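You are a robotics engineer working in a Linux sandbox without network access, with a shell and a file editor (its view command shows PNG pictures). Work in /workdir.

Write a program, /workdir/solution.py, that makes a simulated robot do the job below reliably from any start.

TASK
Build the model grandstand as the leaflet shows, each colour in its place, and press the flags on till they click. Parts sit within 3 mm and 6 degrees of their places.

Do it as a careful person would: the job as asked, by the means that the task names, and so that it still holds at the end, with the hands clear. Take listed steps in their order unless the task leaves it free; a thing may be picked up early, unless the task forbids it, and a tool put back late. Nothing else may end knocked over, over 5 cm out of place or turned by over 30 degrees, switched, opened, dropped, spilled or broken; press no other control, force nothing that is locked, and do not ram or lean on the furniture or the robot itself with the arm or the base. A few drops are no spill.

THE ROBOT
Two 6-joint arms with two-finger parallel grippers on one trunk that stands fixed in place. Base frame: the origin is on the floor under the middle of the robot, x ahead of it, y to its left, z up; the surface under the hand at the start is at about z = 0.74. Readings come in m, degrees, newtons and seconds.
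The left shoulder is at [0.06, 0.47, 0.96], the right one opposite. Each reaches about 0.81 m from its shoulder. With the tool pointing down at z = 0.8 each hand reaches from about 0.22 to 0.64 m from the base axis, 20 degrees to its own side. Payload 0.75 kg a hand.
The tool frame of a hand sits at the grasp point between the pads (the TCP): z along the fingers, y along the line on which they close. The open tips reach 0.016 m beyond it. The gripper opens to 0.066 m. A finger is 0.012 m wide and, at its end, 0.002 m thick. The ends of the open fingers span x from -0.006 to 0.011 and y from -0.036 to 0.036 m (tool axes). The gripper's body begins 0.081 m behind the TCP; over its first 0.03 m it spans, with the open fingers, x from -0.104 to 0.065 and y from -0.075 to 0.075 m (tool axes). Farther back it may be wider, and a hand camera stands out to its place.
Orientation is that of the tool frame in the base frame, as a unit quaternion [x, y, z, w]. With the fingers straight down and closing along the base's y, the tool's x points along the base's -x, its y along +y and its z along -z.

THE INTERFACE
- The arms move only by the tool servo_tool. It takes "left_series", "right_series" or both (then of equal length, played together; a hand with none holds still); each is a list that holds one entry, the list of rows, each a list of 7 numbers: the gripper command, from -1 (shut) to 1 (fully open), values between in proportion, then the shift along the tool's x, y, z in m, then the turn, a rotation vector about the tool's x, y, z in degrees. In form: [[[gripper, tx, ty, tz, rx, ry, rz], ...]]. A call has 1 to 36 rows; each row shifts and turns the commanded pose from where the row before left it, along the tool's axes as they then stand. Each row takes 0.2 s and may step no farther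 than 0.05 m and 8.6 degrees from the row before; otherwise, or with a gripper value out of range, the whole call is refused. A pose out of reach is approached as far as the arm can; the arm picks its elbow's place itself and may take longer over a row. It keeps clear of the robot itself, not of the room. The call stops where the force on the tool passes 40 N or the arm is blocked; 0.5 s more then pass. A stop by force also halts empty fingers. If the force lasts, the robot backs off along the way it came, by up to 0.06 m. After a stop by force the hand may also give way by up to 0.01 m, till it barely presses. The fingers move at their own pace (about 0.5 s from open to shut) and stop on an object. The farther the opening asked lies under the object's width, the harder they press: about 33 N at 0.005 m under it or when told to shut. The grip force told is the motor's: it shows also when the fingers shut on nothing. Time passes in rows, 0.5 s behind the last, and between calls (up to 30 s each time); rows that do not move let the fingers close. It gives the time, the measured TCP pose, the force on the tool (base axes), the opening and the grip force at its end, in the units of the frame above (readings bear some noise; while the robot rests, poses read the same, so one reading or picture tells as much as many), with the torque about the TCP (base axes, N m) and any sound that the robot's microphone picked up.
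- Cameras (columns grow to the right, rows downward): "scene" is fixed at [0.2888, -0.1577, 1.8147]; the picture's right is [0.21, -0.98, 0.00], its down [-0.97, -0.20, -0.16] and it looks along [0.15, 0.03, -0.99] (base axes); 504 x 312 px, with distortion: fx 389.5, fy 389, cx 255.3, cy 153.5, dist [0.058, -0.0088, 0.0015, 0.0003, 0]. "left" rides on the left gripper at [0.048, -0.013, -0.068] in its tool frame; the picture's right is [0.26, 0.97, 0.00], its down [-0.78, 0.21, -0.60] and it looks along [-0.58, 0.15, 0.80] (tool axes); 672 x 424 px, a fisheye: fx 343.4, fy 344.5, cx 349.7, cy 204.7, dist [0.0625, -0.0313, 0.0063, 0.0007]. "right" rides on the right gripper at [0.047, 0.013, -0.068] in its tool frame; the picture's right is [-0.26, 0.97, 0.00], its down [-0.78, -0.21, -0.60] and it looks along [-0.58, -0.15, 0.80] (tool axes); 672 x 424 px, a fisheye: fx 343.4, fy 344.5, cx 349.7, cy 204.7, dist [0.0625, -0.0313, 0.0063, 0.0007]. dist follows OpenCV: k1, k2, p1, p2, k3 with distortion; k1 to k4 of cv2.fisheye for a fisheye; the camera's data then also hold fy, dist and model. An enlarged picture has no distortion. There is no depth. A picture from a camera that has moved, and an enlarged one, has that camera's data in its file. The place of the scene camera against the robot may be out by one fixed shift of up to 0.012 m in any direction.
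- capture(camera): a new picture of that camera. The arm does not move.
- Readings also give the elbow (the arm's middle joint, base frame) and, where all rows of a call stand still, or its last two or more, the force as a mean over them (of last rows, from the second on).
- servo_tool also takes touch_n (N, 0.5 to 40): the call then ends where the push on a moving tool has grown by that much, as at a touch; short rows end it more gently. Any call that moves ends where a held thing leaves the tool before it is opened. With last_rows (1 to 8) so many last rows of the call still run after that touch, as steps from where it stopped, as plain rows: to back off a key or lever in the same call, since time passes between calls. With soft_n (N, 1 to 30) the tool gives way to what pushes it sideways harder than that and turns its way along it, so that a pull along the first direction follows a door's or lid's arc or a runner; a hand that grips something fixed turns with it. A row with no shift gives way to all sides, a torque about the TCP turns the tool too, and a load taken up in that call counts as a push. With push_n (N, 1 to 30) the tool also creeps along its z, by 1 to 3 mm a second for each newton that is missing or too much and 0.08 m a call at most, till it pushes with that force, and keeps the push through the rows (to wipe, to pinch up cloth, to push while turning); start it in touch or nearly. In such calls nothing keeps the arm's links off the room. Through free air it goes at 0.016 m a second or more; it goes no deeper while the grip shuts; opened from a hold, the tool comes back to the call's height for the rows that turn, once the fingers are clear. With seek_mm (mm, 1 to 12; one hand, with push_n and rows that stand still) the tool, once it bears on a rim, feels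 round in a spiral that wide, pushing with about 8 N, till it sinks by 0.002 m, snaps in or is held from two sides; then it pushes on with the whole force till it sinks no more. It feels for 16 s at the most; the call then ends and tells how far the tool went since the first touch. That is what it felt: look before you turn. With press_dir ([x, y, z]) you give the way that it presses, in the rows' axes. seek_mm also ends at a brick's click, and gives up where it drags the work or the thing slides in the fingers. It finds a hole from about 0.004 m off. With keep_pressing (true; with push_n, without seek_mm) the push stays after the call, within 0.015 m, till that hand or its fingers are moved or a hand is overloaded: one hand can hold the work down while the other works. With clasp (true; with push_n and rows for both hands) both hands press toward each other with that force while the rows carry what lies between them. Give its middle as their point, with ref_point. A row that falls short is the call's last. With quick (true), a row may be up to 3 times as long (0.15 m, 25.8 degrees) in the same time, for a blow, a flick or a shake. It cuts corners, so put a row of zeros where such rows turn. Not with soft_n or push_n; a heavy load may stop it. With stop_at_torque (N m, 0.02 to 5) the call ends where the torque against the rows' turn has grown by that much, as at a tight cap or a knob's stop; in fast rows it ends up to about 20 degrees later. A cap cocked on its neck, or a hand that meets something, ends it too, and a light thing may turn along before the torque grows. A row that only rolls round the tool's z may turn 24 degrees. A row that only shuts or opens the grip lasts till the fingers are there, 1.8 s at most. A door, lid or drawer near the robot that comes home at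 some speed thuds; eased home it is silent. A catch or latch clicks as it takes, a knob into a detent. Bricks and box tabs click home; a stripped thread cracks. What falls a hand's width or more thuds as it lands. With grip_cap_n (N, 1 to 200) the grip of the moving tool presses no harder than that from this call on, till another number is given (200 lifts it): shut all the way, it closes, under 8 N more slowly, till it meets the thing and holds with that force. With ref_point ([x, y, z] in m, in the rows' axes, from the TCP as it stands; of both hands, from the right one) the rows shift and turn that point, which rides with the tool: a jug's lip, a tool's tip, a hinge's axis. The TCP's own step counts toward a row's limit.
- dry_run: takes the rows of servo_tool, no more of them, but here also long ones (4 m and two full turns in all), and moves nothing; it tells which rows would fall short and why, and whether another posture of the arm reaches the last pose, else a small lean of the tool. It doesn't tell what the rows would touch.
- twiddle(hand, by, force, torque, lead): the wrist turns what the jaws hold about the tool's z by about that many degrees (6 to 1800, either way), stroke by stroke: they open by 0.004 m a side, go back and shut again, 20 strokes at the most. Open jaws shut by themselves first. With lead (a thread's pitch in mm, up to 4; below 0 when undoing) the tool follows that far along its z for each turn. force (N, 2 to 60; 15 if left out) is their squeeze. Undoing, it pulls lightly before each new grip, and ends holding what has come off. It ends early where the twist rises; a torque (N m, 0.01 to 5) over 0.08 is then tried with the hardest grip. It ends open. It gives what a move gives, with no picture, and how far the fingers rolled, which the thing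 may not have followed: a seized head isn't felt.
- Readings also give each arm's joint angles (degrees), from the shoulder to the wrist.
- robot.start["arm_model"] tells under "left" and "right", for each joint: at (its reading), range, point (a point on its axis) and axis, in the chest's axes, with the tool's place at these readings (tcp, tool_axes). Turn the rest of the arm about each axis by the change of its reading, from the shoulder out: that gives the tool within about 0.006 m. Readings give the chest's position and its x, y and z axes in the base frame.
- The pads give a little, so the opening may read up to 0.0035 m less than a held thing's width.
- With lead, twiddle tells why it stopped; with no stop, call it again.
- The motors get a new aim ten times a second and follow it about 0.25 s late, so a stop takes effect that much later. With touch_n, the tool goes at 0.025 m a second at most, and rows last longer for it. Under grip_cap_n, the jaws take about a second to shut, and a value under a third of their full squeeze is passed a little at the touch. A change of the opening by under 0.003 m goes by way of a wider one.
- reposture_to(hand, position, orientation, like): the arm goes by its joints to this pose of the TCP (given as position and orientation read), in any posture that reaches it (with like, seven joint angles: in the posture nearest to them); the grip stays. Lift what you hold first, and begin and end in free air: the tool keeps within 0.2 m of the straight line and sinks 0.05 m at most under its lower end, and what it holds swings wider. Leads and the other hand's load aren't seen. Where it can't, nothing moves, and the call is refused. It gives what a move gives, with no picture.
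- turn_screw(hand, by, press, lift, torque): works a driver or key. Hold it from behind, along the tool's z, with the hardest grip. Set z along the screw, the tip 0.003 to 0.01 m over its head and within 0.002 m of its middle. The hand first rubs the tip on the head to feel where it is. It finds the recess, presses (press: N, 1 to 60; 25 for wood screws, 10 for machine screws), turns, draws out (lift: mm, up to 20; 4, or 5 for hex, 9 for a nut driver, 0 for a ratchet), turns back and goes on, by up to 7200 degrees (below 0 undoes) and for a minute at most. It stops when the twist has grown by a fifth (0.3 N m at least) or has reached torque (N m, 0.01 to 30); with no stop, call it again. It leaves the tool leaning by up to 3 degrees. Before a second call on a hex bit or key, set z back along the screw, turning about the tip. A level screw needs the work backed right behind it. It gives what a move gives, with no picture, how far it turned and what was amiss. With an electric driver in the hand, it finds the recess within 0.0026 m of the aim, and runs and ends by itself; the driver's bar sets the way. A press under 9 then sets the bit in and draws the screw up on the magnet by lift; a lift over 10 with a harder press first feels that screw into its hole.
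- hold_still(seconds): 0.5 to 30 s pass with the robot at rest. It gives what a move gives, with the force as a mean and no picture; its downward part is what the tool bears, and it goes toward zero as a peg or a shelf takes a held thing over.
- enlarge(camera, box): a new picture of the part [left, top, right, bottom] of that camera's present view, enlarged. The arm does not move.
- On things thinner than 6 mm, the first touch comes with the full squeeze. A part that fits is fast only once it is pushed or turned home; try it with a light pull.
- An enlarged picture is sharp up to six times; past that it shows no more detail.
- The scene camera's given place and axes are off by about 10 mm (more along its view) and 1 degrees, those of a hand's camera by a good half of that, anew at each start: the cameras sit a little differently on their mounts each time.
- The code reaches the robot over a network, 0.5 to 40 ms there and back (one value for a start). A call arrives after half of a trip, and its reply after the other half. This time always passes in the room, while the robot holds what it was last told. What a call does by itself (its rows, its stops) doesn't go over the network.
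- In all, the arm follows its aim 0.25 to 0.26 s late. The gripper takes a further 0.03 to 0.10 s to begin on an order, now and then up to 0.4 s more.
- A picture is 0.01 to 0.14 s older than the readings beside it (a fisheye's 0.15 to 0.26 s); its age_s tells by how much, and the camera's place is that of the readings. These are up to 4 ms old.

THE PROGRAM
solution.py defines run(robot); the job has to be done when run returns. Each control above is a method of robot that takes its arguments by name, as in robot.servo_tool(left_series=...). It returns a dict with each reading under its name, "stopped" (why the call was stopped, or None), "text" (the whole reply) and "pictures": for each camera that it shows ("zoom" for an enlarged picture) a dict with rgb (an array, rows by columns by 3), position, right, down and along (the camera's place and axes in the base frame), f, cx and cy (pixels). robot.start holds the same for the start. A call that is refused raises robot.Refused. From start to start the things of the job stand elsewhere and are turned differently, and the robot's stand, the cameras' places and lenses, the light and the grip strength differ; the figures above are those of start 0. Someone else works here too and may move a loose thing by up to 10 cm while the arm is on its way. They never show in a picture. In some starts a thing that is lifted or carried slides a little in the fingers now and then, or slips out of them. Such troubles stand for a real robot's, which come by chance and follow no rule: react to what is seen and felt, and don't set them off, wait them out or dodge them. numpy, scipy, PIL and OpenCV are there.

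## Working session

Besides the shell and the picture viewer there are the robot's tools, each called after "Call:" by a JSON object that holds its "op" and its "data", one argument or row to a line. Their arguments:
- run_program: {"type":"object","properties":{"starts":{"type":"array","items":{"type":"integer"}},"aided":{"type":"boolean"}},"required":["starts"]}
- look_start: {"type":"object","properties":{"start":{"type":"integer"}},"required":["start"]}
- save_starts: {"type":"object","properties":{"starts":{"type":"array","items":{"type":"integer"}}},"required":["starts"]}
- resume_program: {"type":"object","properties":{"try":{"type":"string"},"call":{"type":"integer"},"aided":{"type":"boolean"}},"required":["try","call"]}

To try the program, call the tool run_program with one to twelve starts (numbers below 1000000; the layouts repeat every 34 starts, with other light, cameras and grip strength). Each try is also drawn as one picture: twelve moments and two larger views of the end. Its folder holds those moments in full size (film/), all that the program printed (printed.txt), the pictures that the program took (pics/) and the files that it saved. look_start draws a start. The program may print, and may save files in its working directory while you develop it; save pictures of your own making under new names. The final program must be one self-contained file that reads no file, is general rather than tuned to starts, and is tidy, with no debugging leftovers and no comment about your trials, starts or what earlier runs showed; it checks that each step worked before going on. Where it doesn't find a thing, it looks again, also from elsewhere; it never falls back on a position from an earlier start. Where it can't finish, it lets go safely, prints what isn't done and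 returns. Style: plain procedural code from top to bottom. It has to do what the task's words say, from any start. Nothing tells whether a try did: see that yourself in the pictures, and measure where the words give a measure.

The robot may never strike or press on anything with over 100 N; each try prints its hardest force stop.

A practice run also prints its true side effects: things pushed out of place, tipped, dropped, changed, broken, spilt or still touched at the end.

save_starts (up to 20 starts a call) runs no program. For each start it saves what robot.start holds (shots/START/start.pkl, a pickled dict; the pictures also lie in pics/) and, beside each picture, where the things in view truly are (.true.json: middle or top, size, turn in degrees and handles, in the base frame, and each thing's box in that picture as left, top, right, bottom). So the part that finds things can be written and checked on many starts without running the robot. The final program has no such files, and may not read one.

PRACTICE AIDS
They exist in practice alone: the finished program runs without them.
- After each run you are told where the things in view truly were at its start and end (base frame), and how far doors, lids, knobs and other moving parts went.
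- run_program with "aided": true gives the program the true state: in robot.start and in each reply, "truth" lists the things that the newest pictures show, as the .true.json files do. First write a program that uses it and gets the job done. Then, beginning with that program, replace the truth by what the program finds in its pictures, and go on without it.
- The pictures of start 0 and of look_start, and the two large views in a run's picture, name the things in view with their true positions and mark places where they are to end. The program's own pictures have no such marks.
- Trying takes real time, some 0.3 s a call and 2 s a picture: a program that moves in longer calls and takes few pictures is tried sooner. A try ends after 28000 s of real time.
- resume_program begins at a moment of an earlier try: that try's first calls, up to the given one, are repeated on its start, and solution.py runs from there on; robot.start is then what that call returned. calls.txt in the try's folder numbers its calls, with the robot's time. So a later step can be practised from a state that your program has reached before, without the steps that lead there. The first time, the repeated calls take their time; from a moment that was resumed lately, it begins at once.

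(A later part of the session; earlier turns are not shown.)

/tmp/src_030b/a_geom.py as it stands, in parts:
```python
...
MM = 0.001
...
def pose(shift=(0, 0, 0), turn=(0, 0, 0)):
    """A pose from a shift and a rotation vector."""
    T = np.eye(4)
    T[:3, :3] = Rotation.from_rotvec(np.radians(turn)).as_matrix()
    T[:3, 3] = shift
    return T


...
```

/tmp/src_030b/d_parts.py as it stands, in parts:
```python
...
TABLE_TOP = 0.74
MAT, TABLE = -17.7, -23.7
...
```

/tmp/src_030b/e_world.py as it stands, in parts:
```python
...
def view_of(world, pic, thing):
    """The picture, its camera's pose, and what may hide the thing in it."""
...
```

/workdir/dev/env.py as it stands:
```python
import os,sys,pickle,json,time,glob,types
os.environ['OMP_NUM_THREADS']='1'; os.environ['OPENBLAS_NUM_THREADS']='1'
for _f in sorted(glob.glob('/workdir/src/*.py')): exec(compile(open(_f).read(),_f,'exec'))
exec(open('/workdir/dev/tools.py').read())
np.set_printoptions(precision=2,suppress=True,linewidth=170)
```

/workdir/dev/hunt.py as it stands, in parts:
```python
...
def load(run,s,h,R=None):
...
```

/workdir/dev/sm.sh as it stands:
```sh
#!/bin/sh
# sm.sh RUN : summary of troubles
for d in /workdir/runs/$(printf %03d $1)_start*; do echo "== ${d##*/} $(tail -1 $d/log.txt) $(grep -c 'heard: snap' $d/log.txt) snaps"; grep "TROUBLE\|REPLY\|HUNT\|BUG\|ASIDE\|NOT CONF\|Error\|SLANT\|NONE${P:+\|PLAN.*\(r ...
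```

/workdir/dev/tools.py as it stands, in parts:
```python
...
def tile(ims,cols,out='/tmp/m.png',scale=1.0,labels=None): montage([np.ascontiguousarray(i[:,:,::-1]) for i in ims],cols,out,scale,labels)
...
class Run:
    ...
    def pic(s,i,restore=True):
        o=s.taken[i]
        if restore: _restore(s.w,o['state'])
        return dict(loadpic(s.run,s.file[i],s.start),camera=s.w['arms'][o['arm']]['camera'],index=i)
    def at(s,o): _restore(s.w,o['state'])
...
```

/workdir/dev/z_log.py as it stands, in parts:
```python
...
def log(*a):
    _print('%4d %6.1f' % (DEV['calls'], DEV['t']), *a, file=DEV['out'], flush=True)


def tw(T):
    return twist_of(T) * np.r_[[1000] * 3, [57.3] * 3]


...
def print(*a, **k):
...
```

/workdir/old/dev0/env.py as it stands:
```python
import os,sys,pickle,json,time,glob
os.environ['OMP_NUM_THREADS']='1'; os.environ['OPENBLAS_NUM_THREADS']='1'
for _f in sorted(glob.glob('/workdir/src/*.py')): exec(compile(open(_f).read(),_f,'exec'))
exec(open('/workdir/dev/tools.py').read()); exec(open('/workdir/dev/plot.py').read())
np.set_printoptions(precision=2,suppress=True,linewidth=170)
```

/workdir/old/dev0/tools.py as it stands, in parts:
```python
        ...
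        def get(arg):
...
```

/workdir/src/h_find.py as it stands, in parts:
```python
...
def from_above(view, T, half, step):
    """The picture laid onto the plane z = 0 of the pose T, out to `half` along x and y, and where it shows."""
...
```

Call:
{"op": "run_program", "data": {
  "starts": [20,21,22,23,24,25,26,27,28,29,30,31]
}}

```text
start 20: the program ran to its end; ended at 1323 s after 810 calls; force stops 0; side effects: none; picture: runs/032_start20/film.png
truly, at the start (base frame, m): stepped frame middle [0.595, -0.255, 0.78], turned -90.0 degrees; stepped frame middle [0.595, -0.307, 0.78], turned -90.0 degrees; stepped frame middle [0.595, -0.359, 0.78], turned -90.0 degrees; seat row middle [0.416, 0.205, 0.755], turned -90.0 degrees; spectator figure middle [0.405, -0.507, 0.76], turned 5.0 degrees; seat row middle [0.333, 0.02, 0.755], turned -76.0 degrees; spectator figure middle [0.556, -0.601, 0.754], turned -102.0 degrees; seat row middle [0.47, 0.205, 0.755], turned -90.0 degrees; spectator figure middle [0.327, -0.212, 0.76], turned 144.0 degrees; wall panel middle [0.5, -0.365, 0.796], turned -90.0 degrees; advert board middle [0.438, -0.43, 0.762], turned -90.0 degrees; advert board middle [0.438, -0.295, 0.762], turned -90.0 degrees; roof post middle [0.565, -0.42, 0.806], turned -90.0 degrees; roof post middle [0.565, -0.472, 0.806], turned -90.0 degrees; roof post middle [0.62, -0.42, 0.806], turned -90.0 degrees; roof post middle [0.62, -0.472, 0.806], turned -90.0 degrees
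truly, at the end (base frame, m): stepped frame middle [0.521, 0.005, 0.786], turned -90.0 degrees; stepped frame middle [0.52, -0.075, 0.786], turned -90.0 degrees; seat row middle [0.495, -0.074, 0.789], turned -90.0 degrees; spectator figure middle [0.492, -0.114, 0.803], turned -90.0 degrees; seat row middle [0.521, -0.075, 0.806], turned -90.0 degrees; spectator figure middle [0.518, -0.035, 0.82], turned -90.0 degrees; seat row middle [0.547, -0.075, 0.823], turned -90.0 degrees; spectator figure middle [0.543, -0.094, 0.837], turned -90.0 degrees; wall panel middle [0.573, -0.075, 0.802], turned -90.0 degrees; advert board middle [0.467, -0.024, 0.768], turned -90.0 degrees; advert board middle [0.467, -0.126, 0.768], turned -90.0 degrees; roof post middle [0.573, 0.038, 0.812], turned 90.0 degrees; roof post middle [0.468, 0.038, 0.812], turned -1.0 degrees; roof post middle [0.467, -0.188, 0.812], turned -90.0 degrees; grandstand roof middle [0.52, -0.076, 0.877], turned -90.0 degrees; chequered flag middle [0.52, -0.166, 0.895], turned -90.0 degrees

start 21: the program ran to its end; ended at 1162 s after 642 calls; force stops 0; side effects: none; picture: runs/032_start21/film.png
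truly, at the start (base frame, m): stepped frame middle [0.545, -0.205, 0.78], turned -90.0 degrees; stepped frame middle [0.545, -0.257, 0.78], turned -90.0 degrees; stepped frame middle [0.545, -0.309, 0.78], turned -90.0 degrees; seat row middle [0.365, 0.172, 0.755], turned -91.0 degrees; spectator figure middle [0.431, -0.174, 0.76], turned 86.0 degrees; seat row middle [0.29, 0.224, 0.755], turned -89.0 degrees; spectator figure middle [0.578, -0.039, 0.76], turned -51.0 degrees; seat row middle [0.42, 0.255, 0.755], turned -90.0 degrees; spectator figure middle [0.293, -0.054, 0.76], turned 66.0 degrees; wall panel middle [0.45, -0.315, 0.796], turned -90.0 degrees; advert board middle [0.388, -0.38, 0.762], turned -90.0 degrees; advert board middle [0.388, -0.245, 0.762], turned -90.0 degrees; roof post middle [0.515, -0.37, 0.806], turned -90.0 degrees; roof post middle [0.515, -0.422, 0.806], turned -90.0 degrees; roof post middle [0.57, -0.37, 0.806], turned -90.0 degrees; roof post middle [0.57, -0.422, 0.806], turned -90.0 degrees
truly, at the end (base frame, m): stepped frame middle [0.471, 0.056, 0.786], turned -90.0 degrees; stepped frame middle [0.471, -0.024, 0.786], turned -90.0 degrees; stepped frame middle [0.471, -0.104, 0.786], turned -90.0 degrees; seat row middle [0.445, -0.023, 0.789], turned -90.0 degrees; spectator figure middle [0.442, -0.064, 0.803], turned -90.0 degrees; seat row middle [0.471, -0.024, 0.806], turned -90.0 degrees; spectator figure middle [0.578, -0.039, 0.76], turned -51.0 degrees; seat row middle [0.496, -0.024, 0.823], turned -90.0 degrees; spectator figure middle [0.493, -0.045, 0.837], turned -90.0 degrees; wall panel middle [0.523, -0.024, 0.802], turned -90.0 degrees; advert board middle [0.417, 0.027, 0.768], turned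 -90.0 degrees; advert board middle [0.417, -0.075, 0.768], turned -90.0 degrees; roof post middle [0.523, 0.089, 0.812], turned -180.0 degrees; roof post middle [0.523, -0.137, 0.812], turned 0.0 degrees; roof post middle [0.418, 0.089, 0.812], turned 90.0 degrees; roof post middle [0.417, -0.137, 0.812], turned -90.0 degrees
no hand can bring the green figure to its place
not done: the green figure is not in its place
not done: the roof is not in its place
not done: the left flag is not in its place
not done: the right flag is not in its place

start 22: the program ran to its end; ended at 1536 s after 912 calls; force stops 0; side effects: none; picture: runs/032_start22/film.png
truly, at the start (base frame, m): stepped frame middle [0.545, -0.205, 0.78], turned -90.0 degrees; stepped frame middle [0.545, -0.257, 0.78], turned -90.0 degrees; stepped frame middle [0.545, -0.309, 0.78], turned -90.0 degrees; seat row middle [0.366, 0.255, 0.755], turned -90.0 degrees; spectator figure middle [0.328, -0.024, 0.76], turned 129.0 degrees; seat row middle [0.282, 0.346, 0.755], turned 92.0 degrees; spectator figure middle [0.256, -0.322, 0.747], turned -137.0 degrees; seat row middle [0.42, 0.255, 0.755], turned -90.0 degrees; spectator figure middle [0.593, -0.121, 0.76], turned 94.0 degrees; wall panel middle [0.45, -0.315, 0.796], turned -90.0 degrees; advert board middle [0.388, -0.38, 0.762], turned -90.0 degrees; advert board middle [0.388, -0.245, 0.762], turned -90.0 degrees; roof post middle [0.515, -0.37, 0.806], turned -90.0 degrees; roof post middle [0.515, -0.422, 0.806], turned -90.0 degrees; roof post middle [0.57, -0.37, 0.806], turned -90.0 degrees; roof post middle [0.57, -0.422, 0.806], turned -90.0 degrees
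truly, at the end (base frame, m): stepped frame middle [0.469, 0.056, 0.786], turned -90.0 degrees; stepped frame middle [0.47, -0.024, 0.786], turned -90.0 degrees; stepped frame middle [0.47, -0.104, 0.786], turned -90.0 degrees; seat row middle [0.444, -0.024, 0.789], turned -90.0 degrees; spectator figure middle [0.441, -0.065, 0.803], turned -89.0 degrees; seat row middle [0.47, -0.024, 0.806], turned -90.0 degrees; spectator figure middle [0.467, 0.016, 0.82], turned -89.0 degrees; seat row middle [0.495, -0.024, 0.823], turned -90.0 degrees; spectator figure middle [0.493, -0.044, 0.837], turned -90.0 degrees; wall panel middle [0.523, -0.024, 0.802], turned -90.0 degrees; advert board middle [0.416, 0.027, 0.768], turned -90.0 degrees; advert board middle [0.417, -0.075, 0.768], turned -90.0 degrees; roof post middle [0.522, 0.089, 0.812], turned -180.0 degrees; roof post middle [0.523, -0.137, 0.812], turned 0.0 degrees; roof post middle [0.416, 0.089, 0.812], turned 90.0 degrees; roof post middle [0.417, -0.137, 0.812], turned -180.0 degrees
the left arm was stopped: stopped in row 7 (left hand): the held thing left the tool; the 
the fingers don't get to the green figure
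the orange figure has shifted in the fingers
the orange figure is no longer where it was

start 23: the program ran to its end; ended at 1350 s after 813 calls; force stops 0; side effects: none; picture: runs/032_start23/film.png
truly, at the start (base frame, m): stepped frame middle [0.545, -0.205, 0.78], turned -90.0 degrees; stepped frame middle [0.545, -0.257, 0.78], turned -90.0 degrees; stepped frame middle [0.545, -0.309, 0.78], turned -90.0 degrees; seat row middle [0.323, 0.311, 0.755], turned -77.0 degrees; spectator figure middle [0.516, -0.512, 0.754], turned -87.0 degrees; seat row middle [0.351, -0.045, 0.755], turned -105.0 degrees; spectator figure middle [0.504, -0.336, 0.76], turned 49.0 degrees; seat row middle [0.42, 0.255, 0.755], turned -90.0 degrees; spectator figure middle [0.282, -0.475, 0.754], turned 73.0 degrees; wall panel middle [0.45, -0.315, 0.796], turned -90.0 degrees; advert board middle [0.388, -0.38, 0.762], turned -90.0 degrees; advert board middle [0.388, -0.245, 0.762], turned -90.0 degrees; roof post middle [0.515, -0.37, 0.806], turned -90.0 degrees; roof post middle [0.515, -0.422, 0.806], turned -90.0 degrees; roof post middle [0.57, -0.37, 0.806], turned -90.0 degrees; roof post middle [0.57, -0.422, 0.806], turned -90.0 degrees
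truly, at the end (base frame, m): stepped frame middle [0.47, 0.056, 0.786], turned -90.0 degrees; stepped frame middle [0.471, -0.024, 0.786], turned -90.0 degrees; seat row middle [0.445, -0.025, 0.789], turned -90.0 degrees; spectator figure middle [0.442, -0.065, 0.803], turned -90.0 degrees; seat row middle [0.471, -0.024, 0.806], turned -90.0 degrees; advert board middle [0.418, 0.027, 0.768], turned -90.0 degrees; advert board middle [0.417, -0.075, 0.768], turned -90.0 degrees; roof post middle [0.418, 0.089, 0.812], turned 90.0 degrees; roof post middle [0.417, -0.137, 0.812], turned -90.0 degrees; grandstand roof middle [0.47, -0.024, 0.877], turned -90.0 degrees; chequered flag middle [0.47, 0.047, 0.895], turned -90.0 degrees; chequered flag middle [0.47, -0.115, 0.895], turned -90.0 degrees

start 24: the program ran to its end; ended at 825 s after 437 calls; force stops 0; side effects: none; picture: runs/032_start24/film.png
truly, at the start (base frame, m): stepped frame middle [0.645, -0.205, 0.78], turned -90.0 degrees; stepped frame middle [0.645, -0.257, 0.78], turned -90.0 degrees; stepped frame middle [0.645, -0.309, 0.78], turned -90.0 degrees; seat row middle [0.464, 0.279, 0.755], turned -90.0 degrees; spectator figure middle [0.505, -0.561, 0.754], turned -78.0 degrees; seat row middle [0.412, 0.255, 0.755], turned -90.0 degrees; spectator figure middle [0.419, -0.291, 0.76], turned 39.0 degrees; seat row middle [0.52, 0.255, 0.755], turned -90.0 degrees; spectator figure middle [0.356, -0.033, 0.754], turned -148.0 degrees; wall panel middle [0.55, -0.315, 0.796], turned -90.0 degrees; advert board middle [0.488, -0.38, 0.762], turned -90.0 degrees; advert board middle [0.488, -0.245, 0.762], turned -90.0 degrees; roof post middle [0.615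, -0.37, 0.806], turned -90.0 degrees; roof post middle [0.615, -0.422, 0.806], turned -90.0 degrees; roof post middle [0.67, -0.37, 0.806], turned -90.0 degrees; roof post middle [0.67, -0.422, 0.806], turned -90.0 degrees
truly, at the end (base frame, m): stepped frame middle [0.645, -0.21, 0.78], turned -90.0 degrees; stepped frame middle [0.57, -0.025, 0.786], turned -90.0 degrees; stepped frame middle [0.571, -0.105, 0.786], turned -90.0 degrees; seat row middle [0.464, 0.279, 0.755], turned -90.0 degrees; spectator figure middle [0.505, -0.561, 0.754], turned -78.0 degrees; seat row middle [0.412, 0.255, 0.755], turned -90.0 degrees; spectator figure middle [0.419, -0.291, 0.76], turned 39.0 degrees; seat row middle [0.52, 0.255, 0.755], turned -90.0 degrees; spectator figure middle [0.356, -0.033, 0.754], turned -148.0 degrees; wall panel middle [0.55, -0.315, 0.796], turned -90.0 degrees; advert board middle [0.517, 0.026, 0.768], turned -90.0 degrees; advert board middle [0.518, -0.076, 0.768], turned -90.0 degrees; roof post middle [0.623, 0.088, 0.812], turned 0.0 degrees; roof post middle [0.624, -0.137, 0.812], turned -90.0 degrees; roof post middle [0.517, 0.088, 0.812], turned -90.0 degrees; roof post middle [0.518, -0.138, 0.812], turned -90.0 degrees
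no hand can bring the left frame to its place
no hand can bring the wall to its place
not done: the left frame is not in its place
not done: the red row is not in its place
not done: the white row is not in its place
not done: the blue row is not in its place
not done: the yellow figure is not in its place
not done: the green figure is not in its place
not done: the orange figure is not in its place
not done: the wall is not in its place
not done: the roof is not in its place
not done: the left flag is not in its place
not done: the right flag is not in its place

start 25: the program ran to its end; ended at 1341 s after 815 calls; force stops 0; side effects: none; picture: runs/032_start25/film.png
truly, at the start (base frame, m): stepped frame middle [0.545, -0.205, 0.78], turned -90.0 degrees; stepped frame middle [0.545, -0.257, 0.78], turned -90.0 degrees; stepped frame middle [0.545, -0.309, 0.78], turned -90.0 degrees; seat row middle [0.366, 0.255, 0.755], turned -90.0 degrees; spectator figure middle [0.29, -0.509, 0.754], turned -141.0 degrees; seat row middle [0.312, 0.255, 0.755], turned -90.0 degrees; spectator figure middle [0.259, -0.329, 0.754], turned -75.0 degrees; seat row middle [0.42, 0.255, 0.755], turned -90.0 degrees; spectator figure middle [0.657, -0.284, 0.754], turned 89.0 degrees; wall panel middle [0.45, -0.315, 0.796], turned -90.0 degrees; advert board middle [0.388, -0.38, 0.762], turned -90.0 degrees; advert board middle [0.388, -0.245, 0.762], turned -90.0 degrees; roof post middle [0.515, -0.37, 0.806], turned -90.0 degrees; roof post middle [0.515, -0.422, 0.806], turned -90.0 degrees; roof post middle [0.57, -0.37, 0.806], turned -90.0 degrees; roof post middle [0.57, -0.422, 0.806], turned -90.0 degrees
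truly, at the end (base frame, m): stepped frame middle [0.47, 0.055, 0.786], turned -90.0 degrees; stepped frame middle [0.47, -0.025, 0.786], turned -90.0 degrees; stepped frame middle [0.47, -0.105, 0.786], turned -90.0 degrees; seat row middle [0.445, -0.024, 0.789], turned -90.0 degrees; spectator figure middle [0.441, -0.064, 0.803], turned -90.0 degrees; seat row middle [0.47, -0.025, 0.806], turned -90.0 degrees; spectator figure middle [0.467, 0.015, 0.82], turned -90.0 degrees; seat row middle [0.497, -0.024, 0.823], turned -90.0 degrees; spectator figure middle [0.494, -0.044, 0.837], turned -90.0 degrees; wall panel middle [0.523, -0.025, 0.802], turned -90.0 degrees; advert board middle [0.417, 0.026, 0.768], turned -90.0 degrees; advert board middle [0.417, -0.076, 0.768], turned -90.0 degrees; roof post middle [0.523, 0.088, 0.812], turned -180.0 degrees; roof post middle [0.523, -0.138, 0.812], turned 0.0 degrees; roof post middle [0.417, 0.088, 0.812], turned 90.0 degrees; roof post middle [0.417, -0.138, 0.812], turned -90.0 degrees

start 26: the program ran to its end; ended at 1352 s after 822 calls; force stops 0; side effects: none; picture: runs/032_start26/film.png
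truly, at the start (base frame, m): stepped frame middle [0.545, -0.205, 0.78], turned -90.0 degrees; stepped frame middle [0.545, -0.257, 0.78], turned -90.0 degrees; stepped frame middle [0.545, -0.309, 0.78], turned -90.0 degrees; seat row middle [0.366, 0.255, 0.755], turned -90.0 degrees; spectator figure middle [0.541, -0.496, 0.754], turned 167.0 degrees; seat row middle [0.312, 0.318, 0.755], turned -93.0 degrees; spectator figure middle [0.278, -0.428, 0.76], turned -144.0 degrees; seat row middle [0.42, 0.255, 0.755], turned -90.0 degrees; spectator figure middle [0.581, -0.133, 0.76], turned 38.0 degrees; wall panel middle [0.45, -0.315, 0.796], turned -90.0 degrees; advert board middle [0.388, -0.38, 0.762], turned -90.0 degrees; advert board middle [0.388, -0.245, 0.762], turned -90.0 degrees; roof post middle [0.515, -0.37, 0.806], turned -90.0 degrees; roof post middle [0.515, -0.422, 0.806], turned -90.0 degrees; roof post middle [0.57, -0.37, 0.806], turned -90.0 degrees; roof post middle [0.57, -0.422, 0.806], turned -90.0 degrees
truly, at the end (base frame, m): stepped frame middle [0.471, 0.055, 0.786], turned -90.0 degrees; stepped frame middle [0.471, -0.025, 0.786], turned -90.0 degrees; stepped frame middle [0.47, -0.105, 0.786], turned -90.0 degrees; seat row middle [0.445, -0.024, 0.789], turned -90.0 degrees; spectator figure middle [0.442, -0.064, 0.803], turned -90.0 degrees; seat row middle [0.471, -0.025, 0.806], turned -90.0 degrees; spectator figure middle [0.468, 0.015, 0.82], turned -89.0 degrees; seat row middle [0.497, -0.025, 0.823], turned -90.0 degrees; spectator figure middle [0.494, -0.045, 0.837], turned -90.0 degrees; wall panel middle [0.523, -0.025, 0.802], turned -90.0 degrees; advert board middle [0.417, 0.026, 0.768],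 turned -90.0 degrees; advert board middle [0.417, -0.075, 0.768], turned -90.0 degrees; roof post middle [0.523, 0.088, 0.812], turned -89.0 degrees; roof post middle [0.523, -0.138, 0.812], turned 0.0 degrees; roof post middle [0.417, 0.088, 0.812], turned 90.0 degrees; roof post middle [0.417, -0.138, 0.812], turned 180.0 degrees

start 27: the program ran to its end; ended at 1372 s after 831 calls; force stops 0; side effects: none; picture: runs/032_start27/film.png
truly, at the start (base frame, m): stepped frame middle [0.595, -0.255, 0.78], turned -90.0 degrees; stepped frame middle [0.595, -0.307, 0.78], turned -90.0 degrees; stepped frame middle [0.595, -0.359, 0.78], turned -90.0 degrees; seat row middle [0.416, 0.205, 0.755], turned -90.0 degrees; spectator figure middle [0.406, -0.566, 0.754], turned -34.0 degrees; seat row middle [0.346, 0.078, 0.755], turned 83.0 degrees; spectator figure middle [0.371, -0.287, 0.76], turned -179.0 degrees; seat row middle [0.47, 0.205, 0.755], turned -90.0 degrees; spectator figure middle [0.307, -0.137, 0.754], turned -145.0 degrees; wall panel middle [0.5, -0.365, 0.796], turned -90.0 degrees; advert board middle [0.438, -0.43, 0.762], turned -90.0 degrees; advert board middle [0.438, -0.295, 0.762], turned -90.0 degrees; roof post middle [0.565, -0.42, 0.806], turned -90.0 degrees; roof post middle [0.565, -0.472, 0.806], turned -90.0 degrees; roof post middle [0.62, -0.42, 0.806], turned -90.0 degrees; roof post middle [0.62, -0.472, 0.806], turned -90.0 degrees
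truly, at the end (base frame, m): stepped frame middle [0.521, 0.006, 0.786], turned -90.0 degrees; stepped frame middle [0.521, -0.074, 0.786], turned -90.0 degrees; stepped frame middle [0.52, -0.154, 0.786], turned -90.0 degrees; seat row middle [0.495, -0.074, 0.789], turned -90.0 degrees; spectator figure middle [0.492, -0.114, 0.803], turned -90.0 degrees; seat row middle [0.52, -0.074, 0.806], turned -90.0 degrees; spectator figure middle [0.518, -0.034, 0.82], turned -91.0 degrees; seat row middle [0.546, -0.075, 0.823], turned -90.0 degrees; spectator figure middle [0.544, -0.095, 0.837], turned -90.0 degrees; wall panel middle [0.574, -0.075, 0.802], turned -90.0 degrees; advert board middle [0.468, -0.023, 0.768], turned -90.0 degrees; advert board middle [0.467, -0.125, 0.768], turned -90.0 degrees; roof post middle [0.574, 0.038, 0.812], turned 90.0 degrees; roof post middle [0.573, -0.188, 0.812], turned 0.0 degrees; roof post middle [0.468, 0.039, 0.812], turned 0.0 degrees; roof post middle [0.467, -0.187, 0.812], turned -90.0 degrees
the red row is no longer where it was

start 28: the program ran to its end; ended at 1472 s after 854 calls; force stops 0; side effects: none; picture: runs/032_start28/film.png
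truly, at the start (base frame, m): stepped frame middle [0.595, -0.205, 0.78], turned -90.0 degrees; stepped frame middle [0.595, -0.257, 0.78], turned -90.0 degrees; stepped frame middle [0.595, -0.309, 0.78], turned -90.0 degrees; seat row middle [0.398, 0.154, 0.755], turned -86.0 degrees; spectator figure middle [0.297, -0.123, 0.747], turned -46.0 degrees; seat row middle [0.328, 0.14, 0.755], turned 83.0 degrees; spectator figure middle [0.403, -0.067, 0.76], turned -112.0 degrees; seat row middle [0.461, 0.351, 0.755], turned 91.0 degrees; spectator figure middle [0.356, -0.016, 0.76], turned 124.0 degrees; wall panel middle [0.5, -0.315, 0.796], turned -90.0 degrees; advert board middle [0.438, -0.38, 0.762], turned -90.0 degrees; advert board middle [0.438, -0.245, 0.762], turned -90.0 degrees; roof post middle [0.565, -0.37, 0.806], turned -90.0 degrees; roof post middle [0.565, -0.422, 0.806], turned -90.0 degrees; roof post middle [0.62, -0.37, 0.806], turned -90.0 degrees; roof post middle [0.62, -0.422, 0.806], turned -90.0 degrees
truly, at the end (base frame, m): stepped frame middle [0.52, 0.058, 0.786], turned -90.0 degrees; stepped frame middle [0.519, -0.022, 0.786], turned -90.0 degrees; stepped frame middle [0.519, -0.102, 0.786], turned -90.0 degrees; seat row middle [0.494, -0.022, 0.789], turned -90.0 degrees; spectator figure middle [0.49, -0.061, 0.803], turned -90.0 degrees; seat row middle [0.519, -0.022, 0.806], turned -90.0 degrees; seat row middle [0.545, -0.022, 0.823], turned -90.0 degrees; spectator figure middle [0.543, -0.042, 0.837], turned -91.0 degrees; wall panel middle [0.572, -0.023, 0.802], turned -90.0 degrees; advert board middle [0.467, 0.029, 0.768], turned -90.0 degrees; advert board middle [0.466, -0.073, 0.768], turned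 -90.0 degrees; roof post middle [0.573, 0.09, 0.812], turned -1.0 degrees; roof post middle [0.571, -0.136, 0.812], turned -91.0 degrees; roof post middle [0.467, 0.091, 0.812], turned -90.0 degrees; roof post middle [0.465, -0.135, 0.812], turned -91.0 degrees; grandstand roof middle [0.519, -0.023, 0.877], turned -91.0 degrees

start 29: the program ran to its end; ended at 1468 s after 830 calls; force stops 0; side effects: none; picture: runs/032_start29/film.png
truly, at the start (base frame, m): stepped frame middle [0.545, -0.255, 0.78], turned -90.0 degrees; stepped frame middle [0.545, -0.307, 0.78], turned -90.0 degrees; stepped frame middle [0.545, -0.359, 0.78], turned -90.0 degrees; seat row middle [0.366, 0.205, 0.755], turned -90.0 degrees; spectator figure middle [0.635, -0.415, 0.747], turned 61.0 degrees; seat row middle [0.297, -0.046, 0.755], turned -88.0 degrees; spectator figure middle [0.281, -0.324, 0.76], turned 30.0 degrees; seat row middle [0.42, 0.205, 0.755], turned -90.0 degrees; spectator figure middle [0.344, -0.487, 0.76], turned -174.0 degrees; wall panel middle [0.45, -0.365, 0.796], turned -90.0 degrees; advert board middle [0.388, -0.43, 0.762], turned -90.0 degrees; advert board middle [0.388, -0.295, 0.762], turned -90.0 degrees; roof post middle [0.515, -0.42, 0.806], turned -90.0 degrees; roof post middle [0.515, -0.472, 0.806], turned -90.0 degrees; roof post middle [0.57, -0.42, 0.806], turned -90.0 degrees; roof post middle [0.57, -0.472, 0.806], turned -90.0 degrees
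truly, at the end (base frame, m): stepped frame middle [0.47, 0.005, 0.786], turned -90.0 degrees; stepped frame middle [0.47, -0.075, 0.786], turned -90.0 degrees; stepped frame middle [0.47, -0.155, 0.786], turned -90.0 degrees; seat row middle [0.445, -0.075, 0.789], turned -90.0 degrees; spectator figure middle [0.442, -0.115, 0.803], turned -90.0 degrees; seat row middle [0.471, -0.075, 0.806], turned -90.0 degrees; spectator figure middle [0.468, -0.034, 0.82], turned -90.0 degrees; seat row middle [0.497, -0.075, 0.823], turned -90.0 degrees; spectator figure middle [0.494, -0.095, 0.837], turned -90.0 degrees; wall panel middle [0.523, -0.075, 0.802], turned -90.0 degrees; advert board middle [0.417, -0.024, 0.768], turned -90.0 degrees; advert board middle [0.417, -0.126, 0.768], turned -90.0 degrees; roof post middle [0.523, 0.038, 0.812], turned 90.0 degrees; roof post middle [0.523, -0.188, 0.812], turned 0.0 degrees; roof post middle [0.417, 0.038, 0.812], turned -90.0 degrees; roof post middle [0.417, -0.188, 0.812], turned -89.0 degrees
the roof is no longer where it was
the fingers don't get to the left flag

start 30: the program ran to its end; ended at 1300 s after 801 calls; force stops 0; side effects: none; picture: runs/032_start30/film.png
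truly, at the start (base frame, m): stepped frame middle [0.595, -0.255, 0.78], turned -90.0 degrees; stepped frame middle [0.595, -0.307, 0.78], turned -90.0 degrees; stepped frame middle [0.595, -0.359, 0.78], turned -90.0 degrees; seat row middle [0.416, 0.205, 0.755], turned -90.0 degrees; spectator figure middle [0.37, -0.124, 0.76], turned 12.0 degrees; seat row middle [0.337, 0.128, 0.755], turned 107.0 degrees; spectator figure middle [0.39, -0.198, 0.76], turned 5.0 degrees; seat row middle [0.47, 0.205, 0.755], turned -90.0 degrees; spectator figure middle [0.425, -0.176, 0.76], turned -33.0 degrees; wall panel middle [0.5, -0.365, 0.796], turned -90.0 degrees; advert board middle [0.438, -0.43, 0.762], turned -90.0 degrees; advert board middle [0.438, -0.295, 0.762], turned -90.0 degrees; roof post middle [0.565, -0.42, 0.806], turned -90.0 degrees; roof post middle [0.565, -0.472, 0.806], turned -90.0 degrees; roof post middle [0.62, -0.42, 0.806], turned -90.0 degrees; roof post middle [0.62, -0.472, 0.806], turned -90.0 degrees
truly, at the end (base frame, m): stepped frame middle [0.521, 0.006, 0.786], turned -90.0 degrees; stepped frame middle [0.52, -0.074, 0.786], turned -90.0 degrees; stepped frame middle [0.52, -0.154, 0.786], turned -90.0 degrees; seat row middle [0.495, -0.074, 0.789], turned -90.0 degrees; spectator figure middle [0.492, -0.114, 0.803], turned -90.0 degrees; seat row middle [0.521, -0.074, 0.806], turned -90.0 degrees; spectator figure middle [0.518, -0.034, 0.82], turned -90.0 degrees; seat row middle [0.546, -0.074, 0.823], turned -90.0 degrees; spectator figure middle [0.544, -0.094, 0.837], turned -90.0 degrees; wall panel middle [0.573, -0.075, 0.802], turned -90.0 degrees; advert board middle [0.467, -0.023, 0.768], turned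 -90.0 degrees; advert board middle [0.467, -0.125, 0.768], turned -90.0 degrees; roof post middle [0.574, 0.038, 0.812], turned 90.0 degrees; roof post middle [0.573, -0.188, 0.812], turned 0.0 degrees; roof post middle [0.468, 0.038, 0.812], turned 0.0 degrees; roof post middle [0.467, -0.187, 0.812], turned -90.0 degrees

start 31: the program ran to its end; ended at 69 s after 31 calls; force stops 0; side effects: none; picture: runs/032_start31/film.png
truly, at the start (base frame, m): stepped frame middle [0.595, -0.205, 0.78], turned -90.0 degrees; stepped frame middle [0.595, -0.257, 0.78], turned -90.0 degrees; stepped frame middle [0.595, -0.309, 0.78], turned -90.0 degrees; seat row middle [0.421, 0.186, 0.755], turned -91.0 degrees; spectator figure middle [0.377, -0.545, 0.754], turned -124.0 degrees; seat row middle [0.362, 0.255, 0.755], turned -90.0 degrees; spectator figure middle [0.62, 0.023, 0.76], turned -150.0 degrees; seat row middle [0.475, 0.343, 0.755], turned 93.0 degrees; spectator figure middle [0.337, -0.036, 0.76], turned 49.0 degrees; wall panel middle [0.5, -0.315, 0.796], turned -90.0 degrees; advert board middle [0.438, -0.38, 0.762], turned -90.0 degrees; advert board middle [0.438, -0.245, 0.762], turned -90.0 degrees; roof post middle [0.565, -0.37, 0.806], turned -90.0 degrees; roof post middle [0.565, -0.422, 0.806], turned -90.0 degrees; roof post middle [0.62, -0.37, 0.806], turned -90.0 degrees; roof post middle [0.62, -0.422, 0.806], turned -90.0 degrees
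truly, at the end (base frame, m): stepped frame middle [0.595, -0.205, 0.78], turned -90.0 degrees; stepped frame middle [0.595, -0.257, 0.78], turned -90.0 degrees; stepped frame middle [0.595, -0.309, 0.78], turned -90.0 degrees; seat row middle [0.421, 0.186, 0.755], turned -91.0 degrees; spectator figure middle [0.377, -0.545, 0.754], turned -124.0 degrees; seat row middle [0.362, 0.255, 0.755], turned -90.0 degrees; spectator figure middle [0.62, 0.023, 0.76], turned -150.0 degrees; seat row middle [0.475, 0.343, 0.755], turned 93.0 degrees; spectator figure middle [0.337, -0.036, 0.76], turned 49.0 degrees; wall panel middle [0.5, -0.315, 0.796], turned -90.0 degrees; advert board middle [0.438, -0.38, 0.762], turned -90.0 degrees; advert board middle [0.438, -0.245, 0.762], turned -90.0 degrees; roof post middle [0.565, -0.37, 0.806], turned -90.0 degrees; roof post middle [0.565, -0.422, 0.806], turned -90.0 degrees; roof post middle [0.62, -0.37, 0.806], turned -90.0 degrees; roof post middle [0.62, -0.422, 0.806], turned -90.0 degrees
the base plate is not to be seen
not done: the left frame is not in its place
not done: the middle frame is not in its place
not done: the right frame is not in its place
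not done: the red row is not in its place
not done: the white row is not in its place
not done: the blue row is not in its place
not done: the yellow figure is not in its place
not done: the green figure is not in its place
not done: the orange figure is not in its place
not done: the wall is not in its place
not done: the yellow board is not in its place
not done: the green board is not in its place
not done: the back left post is not in its place
not done: the front left post is not in its place
not done: the back right post is not in its place
not done: the front right post is not in its place
not done: the roof is not in its place
not done: the left flag is not in its place
not done: the right flag is not in its place
```

```bash
cd /workdir; N=12 W=150 dev/sm.sh 32 | cut -c1-150; head -40 runs/032_start31/log.txt | cut -c1-170
```

```text
== 032_start20  810 1322.8 cpu 189 mem 358 2 snaps
== 032_start21  642 1161.8 cpu 251 mem 423 0 snaps
 287 452.0 PLAN green figure NONE
 287 452.0 PLAN green figure NONE
 287 452.0 TROUBLE no hand can bring the green figure to its place
 302 506.5 HUNT green figure True [109.72 -11.81 -18.05 0.46 0.3 39.99]
 302 506.5 TROUBLE no hand can bring the green figure to its place
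 628 1076.7 HUNT green figure True [109.52 -12.25 -17.14 -0.47 -0.48 38.34]
 641 1135.0 HUNT green figure True [110.52 -12.23 -17.93 -0.52 -0.09 38.76]
== 032_start22  912 1536.0 cpu 212 mem 417 2 snaps
 245 383.1 REPLY left stopped in row 7 (left hand): the held thing left the tool; the commanded pose is now the measured one stopped in row 7 (left ha
 245 383.1 TROUBLE the left arm was stopped: stopped in row 7 (left hand): the held thing left the tool; the commanded pose is now the measured one
 256 402.1 HUNT blue row True [-55.12 281.69 -18.38 -0.05 1.33 3.52]
 321 502.4 PLAN green figure right 14.8 pad [-3.84 3. 14.67] w 22.3 tilt 0 az -104 hand [313. 70. 922. 0. 76. 123.] SLANT
 335 531.6 PLAN green figure right 11.9 pad [0.59 3.03 17.86] w 22.3 tilt 0 az 126 hand [313. -10. 862. 0. 76. 123.] SLANT
 352 564.0 TROUBLE the fingers don't get to the green figure
 356 569.5 PLAN green figure right 18.7 pad [0.61 3.04 17.83] w 22.3 tilt 33 az 28 rest [304. -70. 753. 88. 23. 23.] SLANT
 437 720.1 TROUBLE the orange figure has shifted in the fingers
 451 749.4 TROUBLE the orange figure is no longer where it was
 459 763.4 HUNT orange figure True [-157.46 -269.88 -17.9 -0.17 -0.48 -137.68]
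== 032_start23  813 1349.7 cpu 190 mem 417 2 snaps
 308 468.5 PLAN green figure right 10.9 pad [0.49 -3. 18.1] w 12.9 tilt 30 az -130 rest [316. 82. 746. -0. -0. -0.] SLANT
 322 496.6 PLAN green figure right 4.0 pad [0.37 -2.49 17.1] w 12.9 tilt 30 az -131 rest [316. 82. 746. -0. -0. -0.] SLANT
== 032_start24  437  825.5 cpu 181 mem 357 0 snaps
 46 82.1 TROUBLE no hand can bring the left frame to its place
 55 119.6 HUNT left frame True [74.94 -179.99 -17.92 0.25 -0.04 0.2]
 55 119.6 PLAN wall NONE
 55 119.6 PLAN green board NONE
 55 119.6 TROUBLE no hand can bring the left frame to its place
 161 306.7 HUNT wall True [-19.84 -290.13 -18.14 -0.01 -0.05 -179.99]
 415 745.2 HUNT left frame True [75.14 -179.14 -17.7 9.8 0.09 0.11]
 422 770.0 HUNT left frame True [75.21 -179.06 -17.43 9.91 0.05 0.18]
 429 793.0 HUNT wall True [-19.89 -289.69 -18.42 0.03 -0. -179.93]
 436 815.3 HUNT wall True [-19.85 -289.49 -18.57 0.01 0.1 -179.97]
== 032_start25  815 1341.2 cpu 185 mem 355 2 snaps
== 032_start26  822 1351.7 cpu 204 mem 355 2 snaps
== 032_start27  831 1372.3 cpu 198 mem 357 2 snaps
 184 301.7 TROUBLE the red row is no longer where it was
 192 316.2 HUNT red row True [-120.86 34.83 -17.93 0. 0.37 -0.39]
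== 032_start28  854 1472.2 cpu 245 mem 417 2 snaps
== 032_start29  830 1468.1 cpu 305 mem 729 2 snaps
 271 430.9 PLAN yellow figure NONE
 271 430.9 PLAN yellow figure NONE
 667 1157.7 TROUBLE the roof is no longer where it was
 675 1172.7 HUNT roof True [-1.42 322.14 -18.06 -0.21 -0.03 179.69]
 745 1299.2 TROUBLE the fingers don't get to the left flag
 786 1371.8 HUNT right flag True [202.17 -294.56 -24.21 -0.07 -0.08 7.27]
 786 1371.8 PLAN right flag right 11.5 pad [-3.28 -0.16 10.65] w 13.7 tilt 30 az 7 rest [347. -293. 746. 0. 0. 121.] SLANT
 803 1407.7 PLAN right flag right 1.2 pad [-5.99 -0.27 10.13] w 13.7 tilt 29 az 7 build SLANT
== 032_start30  801 1300.4 cpu 191 mem 357 2 snaps
== 032_start31   31   68.5 cpu 7 mem 151 0 snaps
 15 33.1 TROUBLE the base plate is not to be seen
 30 63.9 TROUBLE the base plate is not to be seen
   1    5.7    drive l 16 free miss [0.3 0.5 0.6] 0.28 F [ 6.6 -1.8  3.6] w 66.1
   2    8.1    drive r 7 free miss [0.5 1.3 0.9] 0.26 F [5.8 1.9 4.3] w 66.1
   3   11.8    drive r 14 free miss [ 0.4 -0.4 -1.4] 0.12 F [-14.2 -13.6  -7. ] w 66.1
   4   11.8 fingers right True [ 53.88  16.25 -71.38]
   4   11.8   fit 4 R base plate score 0.14 n 500 strain 0.8 d [ -6.34  10.91 -16.72   0.61   1.63   1.07] sd [0.69 0.68 1.81 0.88 1.24 0.38]
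   5   14.2    drive r 5 free miss [ 0.2 -1.8  0.4] 0.15 F [13.1  9.4  3.8] w 66.1
   6   14.2 fingers right True [ 53.77  16.51 -71.21]
   6   14.2   fit 6 R base plate score 0.28 n 500 strain 4.6 d [34.35  4.59  0.7  -0.62 -5.16  6.56] sd [0.52 0.69 1.71 0.59 0.87 0.31]
   7   16.9    drive r 7 free miss [-0.38 -0.53 -0.74] 0.33 F [-4.9 -7.1 -1.5] w 66.1
   8   16.9 fingers right True [ 53.63  16.62 -71.2 ]
   8   16.9   fit 8 R base plate score 0.08 n 500 strain 0.1 d [-5.03 -0.21 -4.58 -0.27  0.49 -2.35] sd [0.77 0.84 2.89 1.41 1.24 0.43]
   9   22.4    drive l 21 free miss [ 0.8  0.4 -1.9] 0.35 F [-13.3  13.1  -7.6] w 66.1
  10   22.4 fingers left True [ 50.71 -13.39 -76.46]
  10   22.4   fit 10 L base plate score 0.10 n 500 strain 0.1 d [ 8.93  2.64  3.16  0.08 -0.01  1.75] sd [0.74 0.92 1.61 1.34 1.21 0.51]
  11   26.0    drive l 11 free miss [ 1.8 -0.1 -2.9] 0.27 F [13.7 -9.6  3.6] w 66.1
  12   26.0 fingers left True [ 50.92 -13.41 -76.31]
  12   26.0   fit 12 L base plate score 0.20 n 500 strain 0.5 d [  4.62 -10.72 -11.9    1.64  -0.01  -2.68] sd [0.46 0.87 2.18 0.74 1.16 0.24]
  13   30.8    drive r 16 free miss [-1.5  0.7  1.9] 0.62 F [6.8 1.9 3.5] w 66.1
  14   33.1    drive l 7 free miss [-2.42  0.98 -0.07] 0.36 F [-8.5 10.  -3.4] w 66.1
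  15   33.1 fingers left True [ 50.83 -13.51 -76.49]
  15   33.1   fit 15 L base plate score 0.13 n 500 strain 0.6 d [ 4.2   1.45 11.25  0.57 -0.47  3.8 ] sd [0.98 0.65 2.02 1.03 0.87 0.49]
  15   33.1 TROUBLE the base plate is not to be seen
  16   37.7    drive l 16 free miss [-2.5 -0.7 -0.5] 0.62 F [ 5.2 -2.6  4. ] w 66.1
  17   39.0    drive r 2 free miss [ 1.2 -0.1 -5.5] 1.72 F [-0.6  0.2  2.2] w 66.1
  18   42.8    drive r 14 free miss [-0.9  1.9 -1.1] 0.24 F [-12.4 -14.3  -7.8] w 66.1
  19   42.8 fingers right False [ 53.63  16.62 -71.2 ]
  20   44.9    drive r 5 free miss [2.3 1.  1.1] 0.29 F [13.6 10.6  4.6] w 66.1
  21   44.9 fingers right True [ 53.64  16.71 -71.12]
  21   44.9   fit 21 R base plate score 0.34 n 500 strain 10.2 d [33.78  2.61  4.51 -1.25 -8.24  4.14] sd [0.4  0.68 1.72 0.57 0.6  0.25]
  22   47.6    drive r 7 free miss [-0.08 -0.73  1.06] 0.33 F [-5.8 -7.6 -1.7] w 66.1
  23   47.6 fingers right True [ 53.57  16.8  -71.09]
  23   47.6   fit 23 R base plate score 0.10 n 500 strain 1.2 d [ -6.22   1.61 -15.62  -1.83   0.95  -0.42] sd [0.79 0.73 2.   0.94 1.13 0.45]
  24   53.3    drive l 21 free miss [ 1.2  0.9 -1.7] 0.46 F [-13.4  13.1  -7.3] w 66.1
  25   53.3 fingers left True [ 50.83 -13.49 -76.42]
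  25   53.3   fit 25 L base plate score 0.14 n 500 strain 0.6 d [12.32  6.21  9.06 -0.94 -0.98  6.22] sd [0.51 0.74 1.24 1.09 1.01 0.4 ]
  26   56.9    drive l 11 free miss [ 0.4  0.4 -2.1] 0.19 F [12.6 -9.4  4.7] w 66.1
  27   56.9 fingers left True [ 50.88 -13.53 -76.31]
  27   56.9   fit 27 L base plate score 0.19 n 500 strain 0.7 d [  8.68 -12.41 -14.99   1.53  -0.24  -2.76] sd [0.46 0.89 2.09 0.68 1.09 0.24]
  28   61.6    drive r 16 free miss [0.5 0.5 0.4] 0.58 F [7.  3.1 3.8] w 66.1
  29   63.9    drive l 7 free miss [-2.62 -1.12 -0.37] 0.51 F [ 1.5 -0.4  2. ] w 66.1
```

```bash
cd /workdir && cat > /tmp/a.py <<'E'
exec(open('/workdir/dev/env.py').read())
R=Run(32,31); ids=sorted(R.taken)[:6]; print(sorted(R.taken))
tile([R.pic(i)['rgb'] for i in ids],3,scale=0.75)
E
python /tmp/a.py
```

```text
[4, 6, 8, 10, 12, 15, 19, 21, 23, 25, 27, 30]
```

View /tmp/m.png

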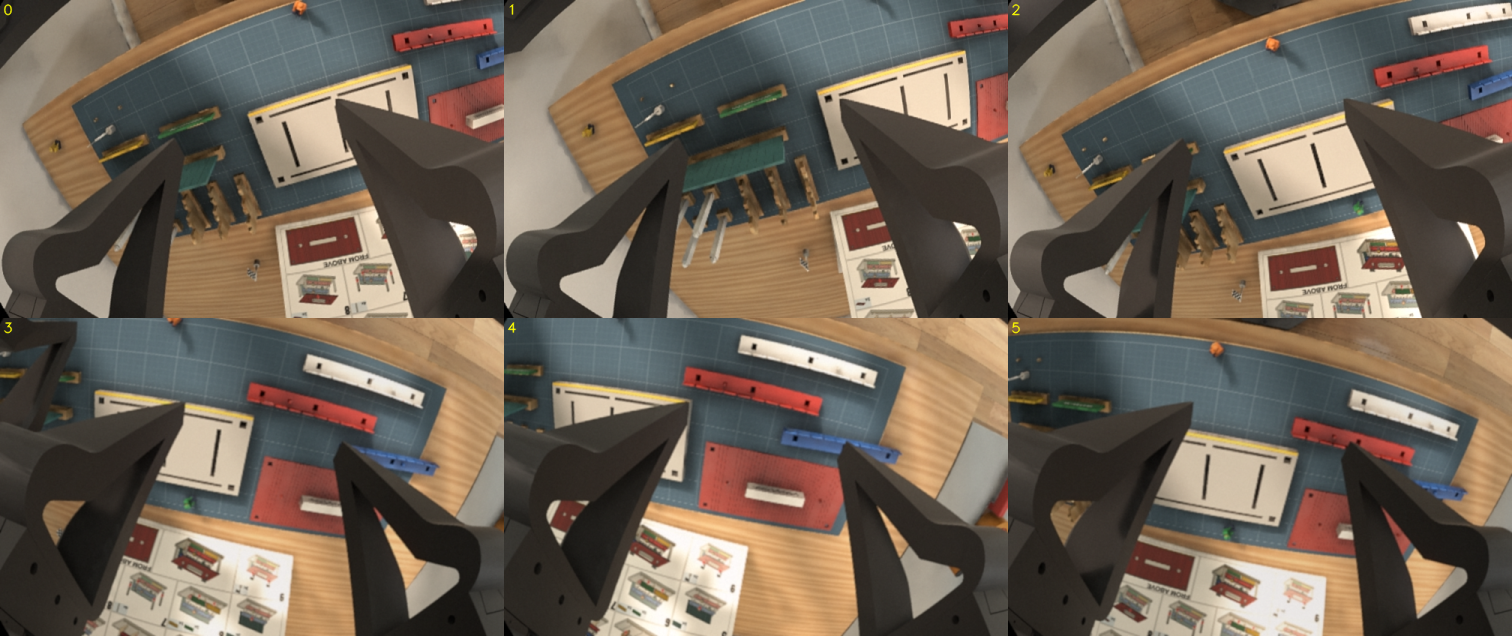

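```bash
cd /workdir && cat > /tmp/a.py <<'E'
exec(open('/workdir/dev/env.py').read())
R=Run(32,31); ims=[]
for i in (4,8,15):
    pic=R.pic(i); world=R.w; kit=world['kit']; step=4*MM
    o=[o for o in R.obs if o['index']==i and o.get('thing')][0]; R.at(o); print(tw(kit['local']))
    level = pose((0.47, 0, TABLE_TOP - TABLE * MM))
    tint, shows, points = from_above(view_of(world, pic, kit), level, (0.4, 0.5), step)
    mat = np.clip((tint[..., 1] - tint[..., 0] - 0.1) * 6, 0, 1)
    plate = np.clip((0.33 - np.abs(tint[..., 1] - tint[..., 0] + 0.1)) * 8, 0, 1) * np.clip((tint[..., 2] - 4.4) * 4, 0, 1)
    ims+=[(np.dstack([plate,plate,mat])*shows[...,None]*255).astype(np.uint8)]
    print(tint[112,94],tint[85,94])
tile(ims,3,scale=2)
for d in sorted(glob.glob('/workdir/runs/03[0-2]_start*')):
    f=pickle.load(open(d+'/data.pkl','rb'))[2][0]
    print(d[-7:],[t['white'].round(2).tolist() for t in f if 'white' in t], open(d+'/log.txt').read().split('base plate score ')[1][:4])
E
python /tmp/a.py
```

```text
[486.  -32.  763.7   0.    0.   30. ]
[ 0.1  -0.14  5.17] [-0.12  0.02  4.93]
[486.  -28.  763.7   0.    0.   40. ]
[ 0.1  -0.14  5.2 ] [-0.13  0.03  4.86]
[498.    4.  763.7   0.    0.  -20. ]
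[ 0.11 -0.12  3.87] [-0.16  0.05  4.71]
start51 [[0.03, -0.08, 5.17], [0.03, -0.07, 4.97]] 0.88
start52 [[0.02, -0.11, 5.2], [0.0, -0.09, 5.32]] 0.87
start53 [[0.0, -0.07, 5.32], [0.0, -0.06, 5.49]] 0.85
start68 [[0.06, -0.09, 5.28], [0.04, -0.09, 5.31]] 0.79
start69 [[0.05, -0.08, 5.32], [0.02, -0.08, 5.24]] 0.92
start72 [[-0.01, -0.05, 5.18], [0.04, -0.07, 5.21]] 0.89
start73 [[0.0, -0.07, 5.3], [-0.02, -0.05, 5.27]] 0.84
start74 [[0.01, -0.08, 5.33], [0.02, -0.07, 5.27]] 0.89
start75 [[0.03, -0.06, 5.1], [0.07, -0.13, 5.04]] 0.92
start79 [[0.1, -0.11, 5.31], [0.03, -0.07, 5.0]] 0.89
tart107 [[0.02, -0.09, 5.1], [0.08, -0.12, 5.11]] 0.86
tart113 [[0.08, -0.14, 5.28], [0.06, -0.14, 5.18]] 0.91
start20 [[0.04, -0.11, 5.23], [0.04, -0.12, 5.22]] 0.85
start21 [[0.01, -0.04, 5.3], [-0.01, -0.02, 5.25]] 0.86
start22 [[0.05, -0.09, 5.31], [0.08, -0.1, 5.38]] 0.87
start23 [[0.04, -0.09, 5.19], [0.12, -0.13, 5.35]] 0.86
start24 [[0.04, -0.12, 5.11], [0.07, -0.13, 5.07]] 0.11
start25 [[0.03, -0.07, 5.21], [0.0, -0.06, 5.18]] 0.90
start26 [[0.08, -0.12, 5.23], [0.01, -0.08, 5.07]] 0.86
start27 [[0.09, -0.05, 5.07], [0.08, -0.1, 5.22]] 0.88
start28 [[0.05, -0.1, 5.06], [0.01, -0.07, 5.04]] 0.81
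start29 [[0.02, -0.08, 5.29], [-0.01, -0.05, 5.23]] 0.86
start30 [[0.09, -0.1, 5.26], [0.08, -0.11, 5.36]] 0.87
start31 [[0.04, -0.09, 5.1], [0.04, -0.09, 5.1]] 0.14
```

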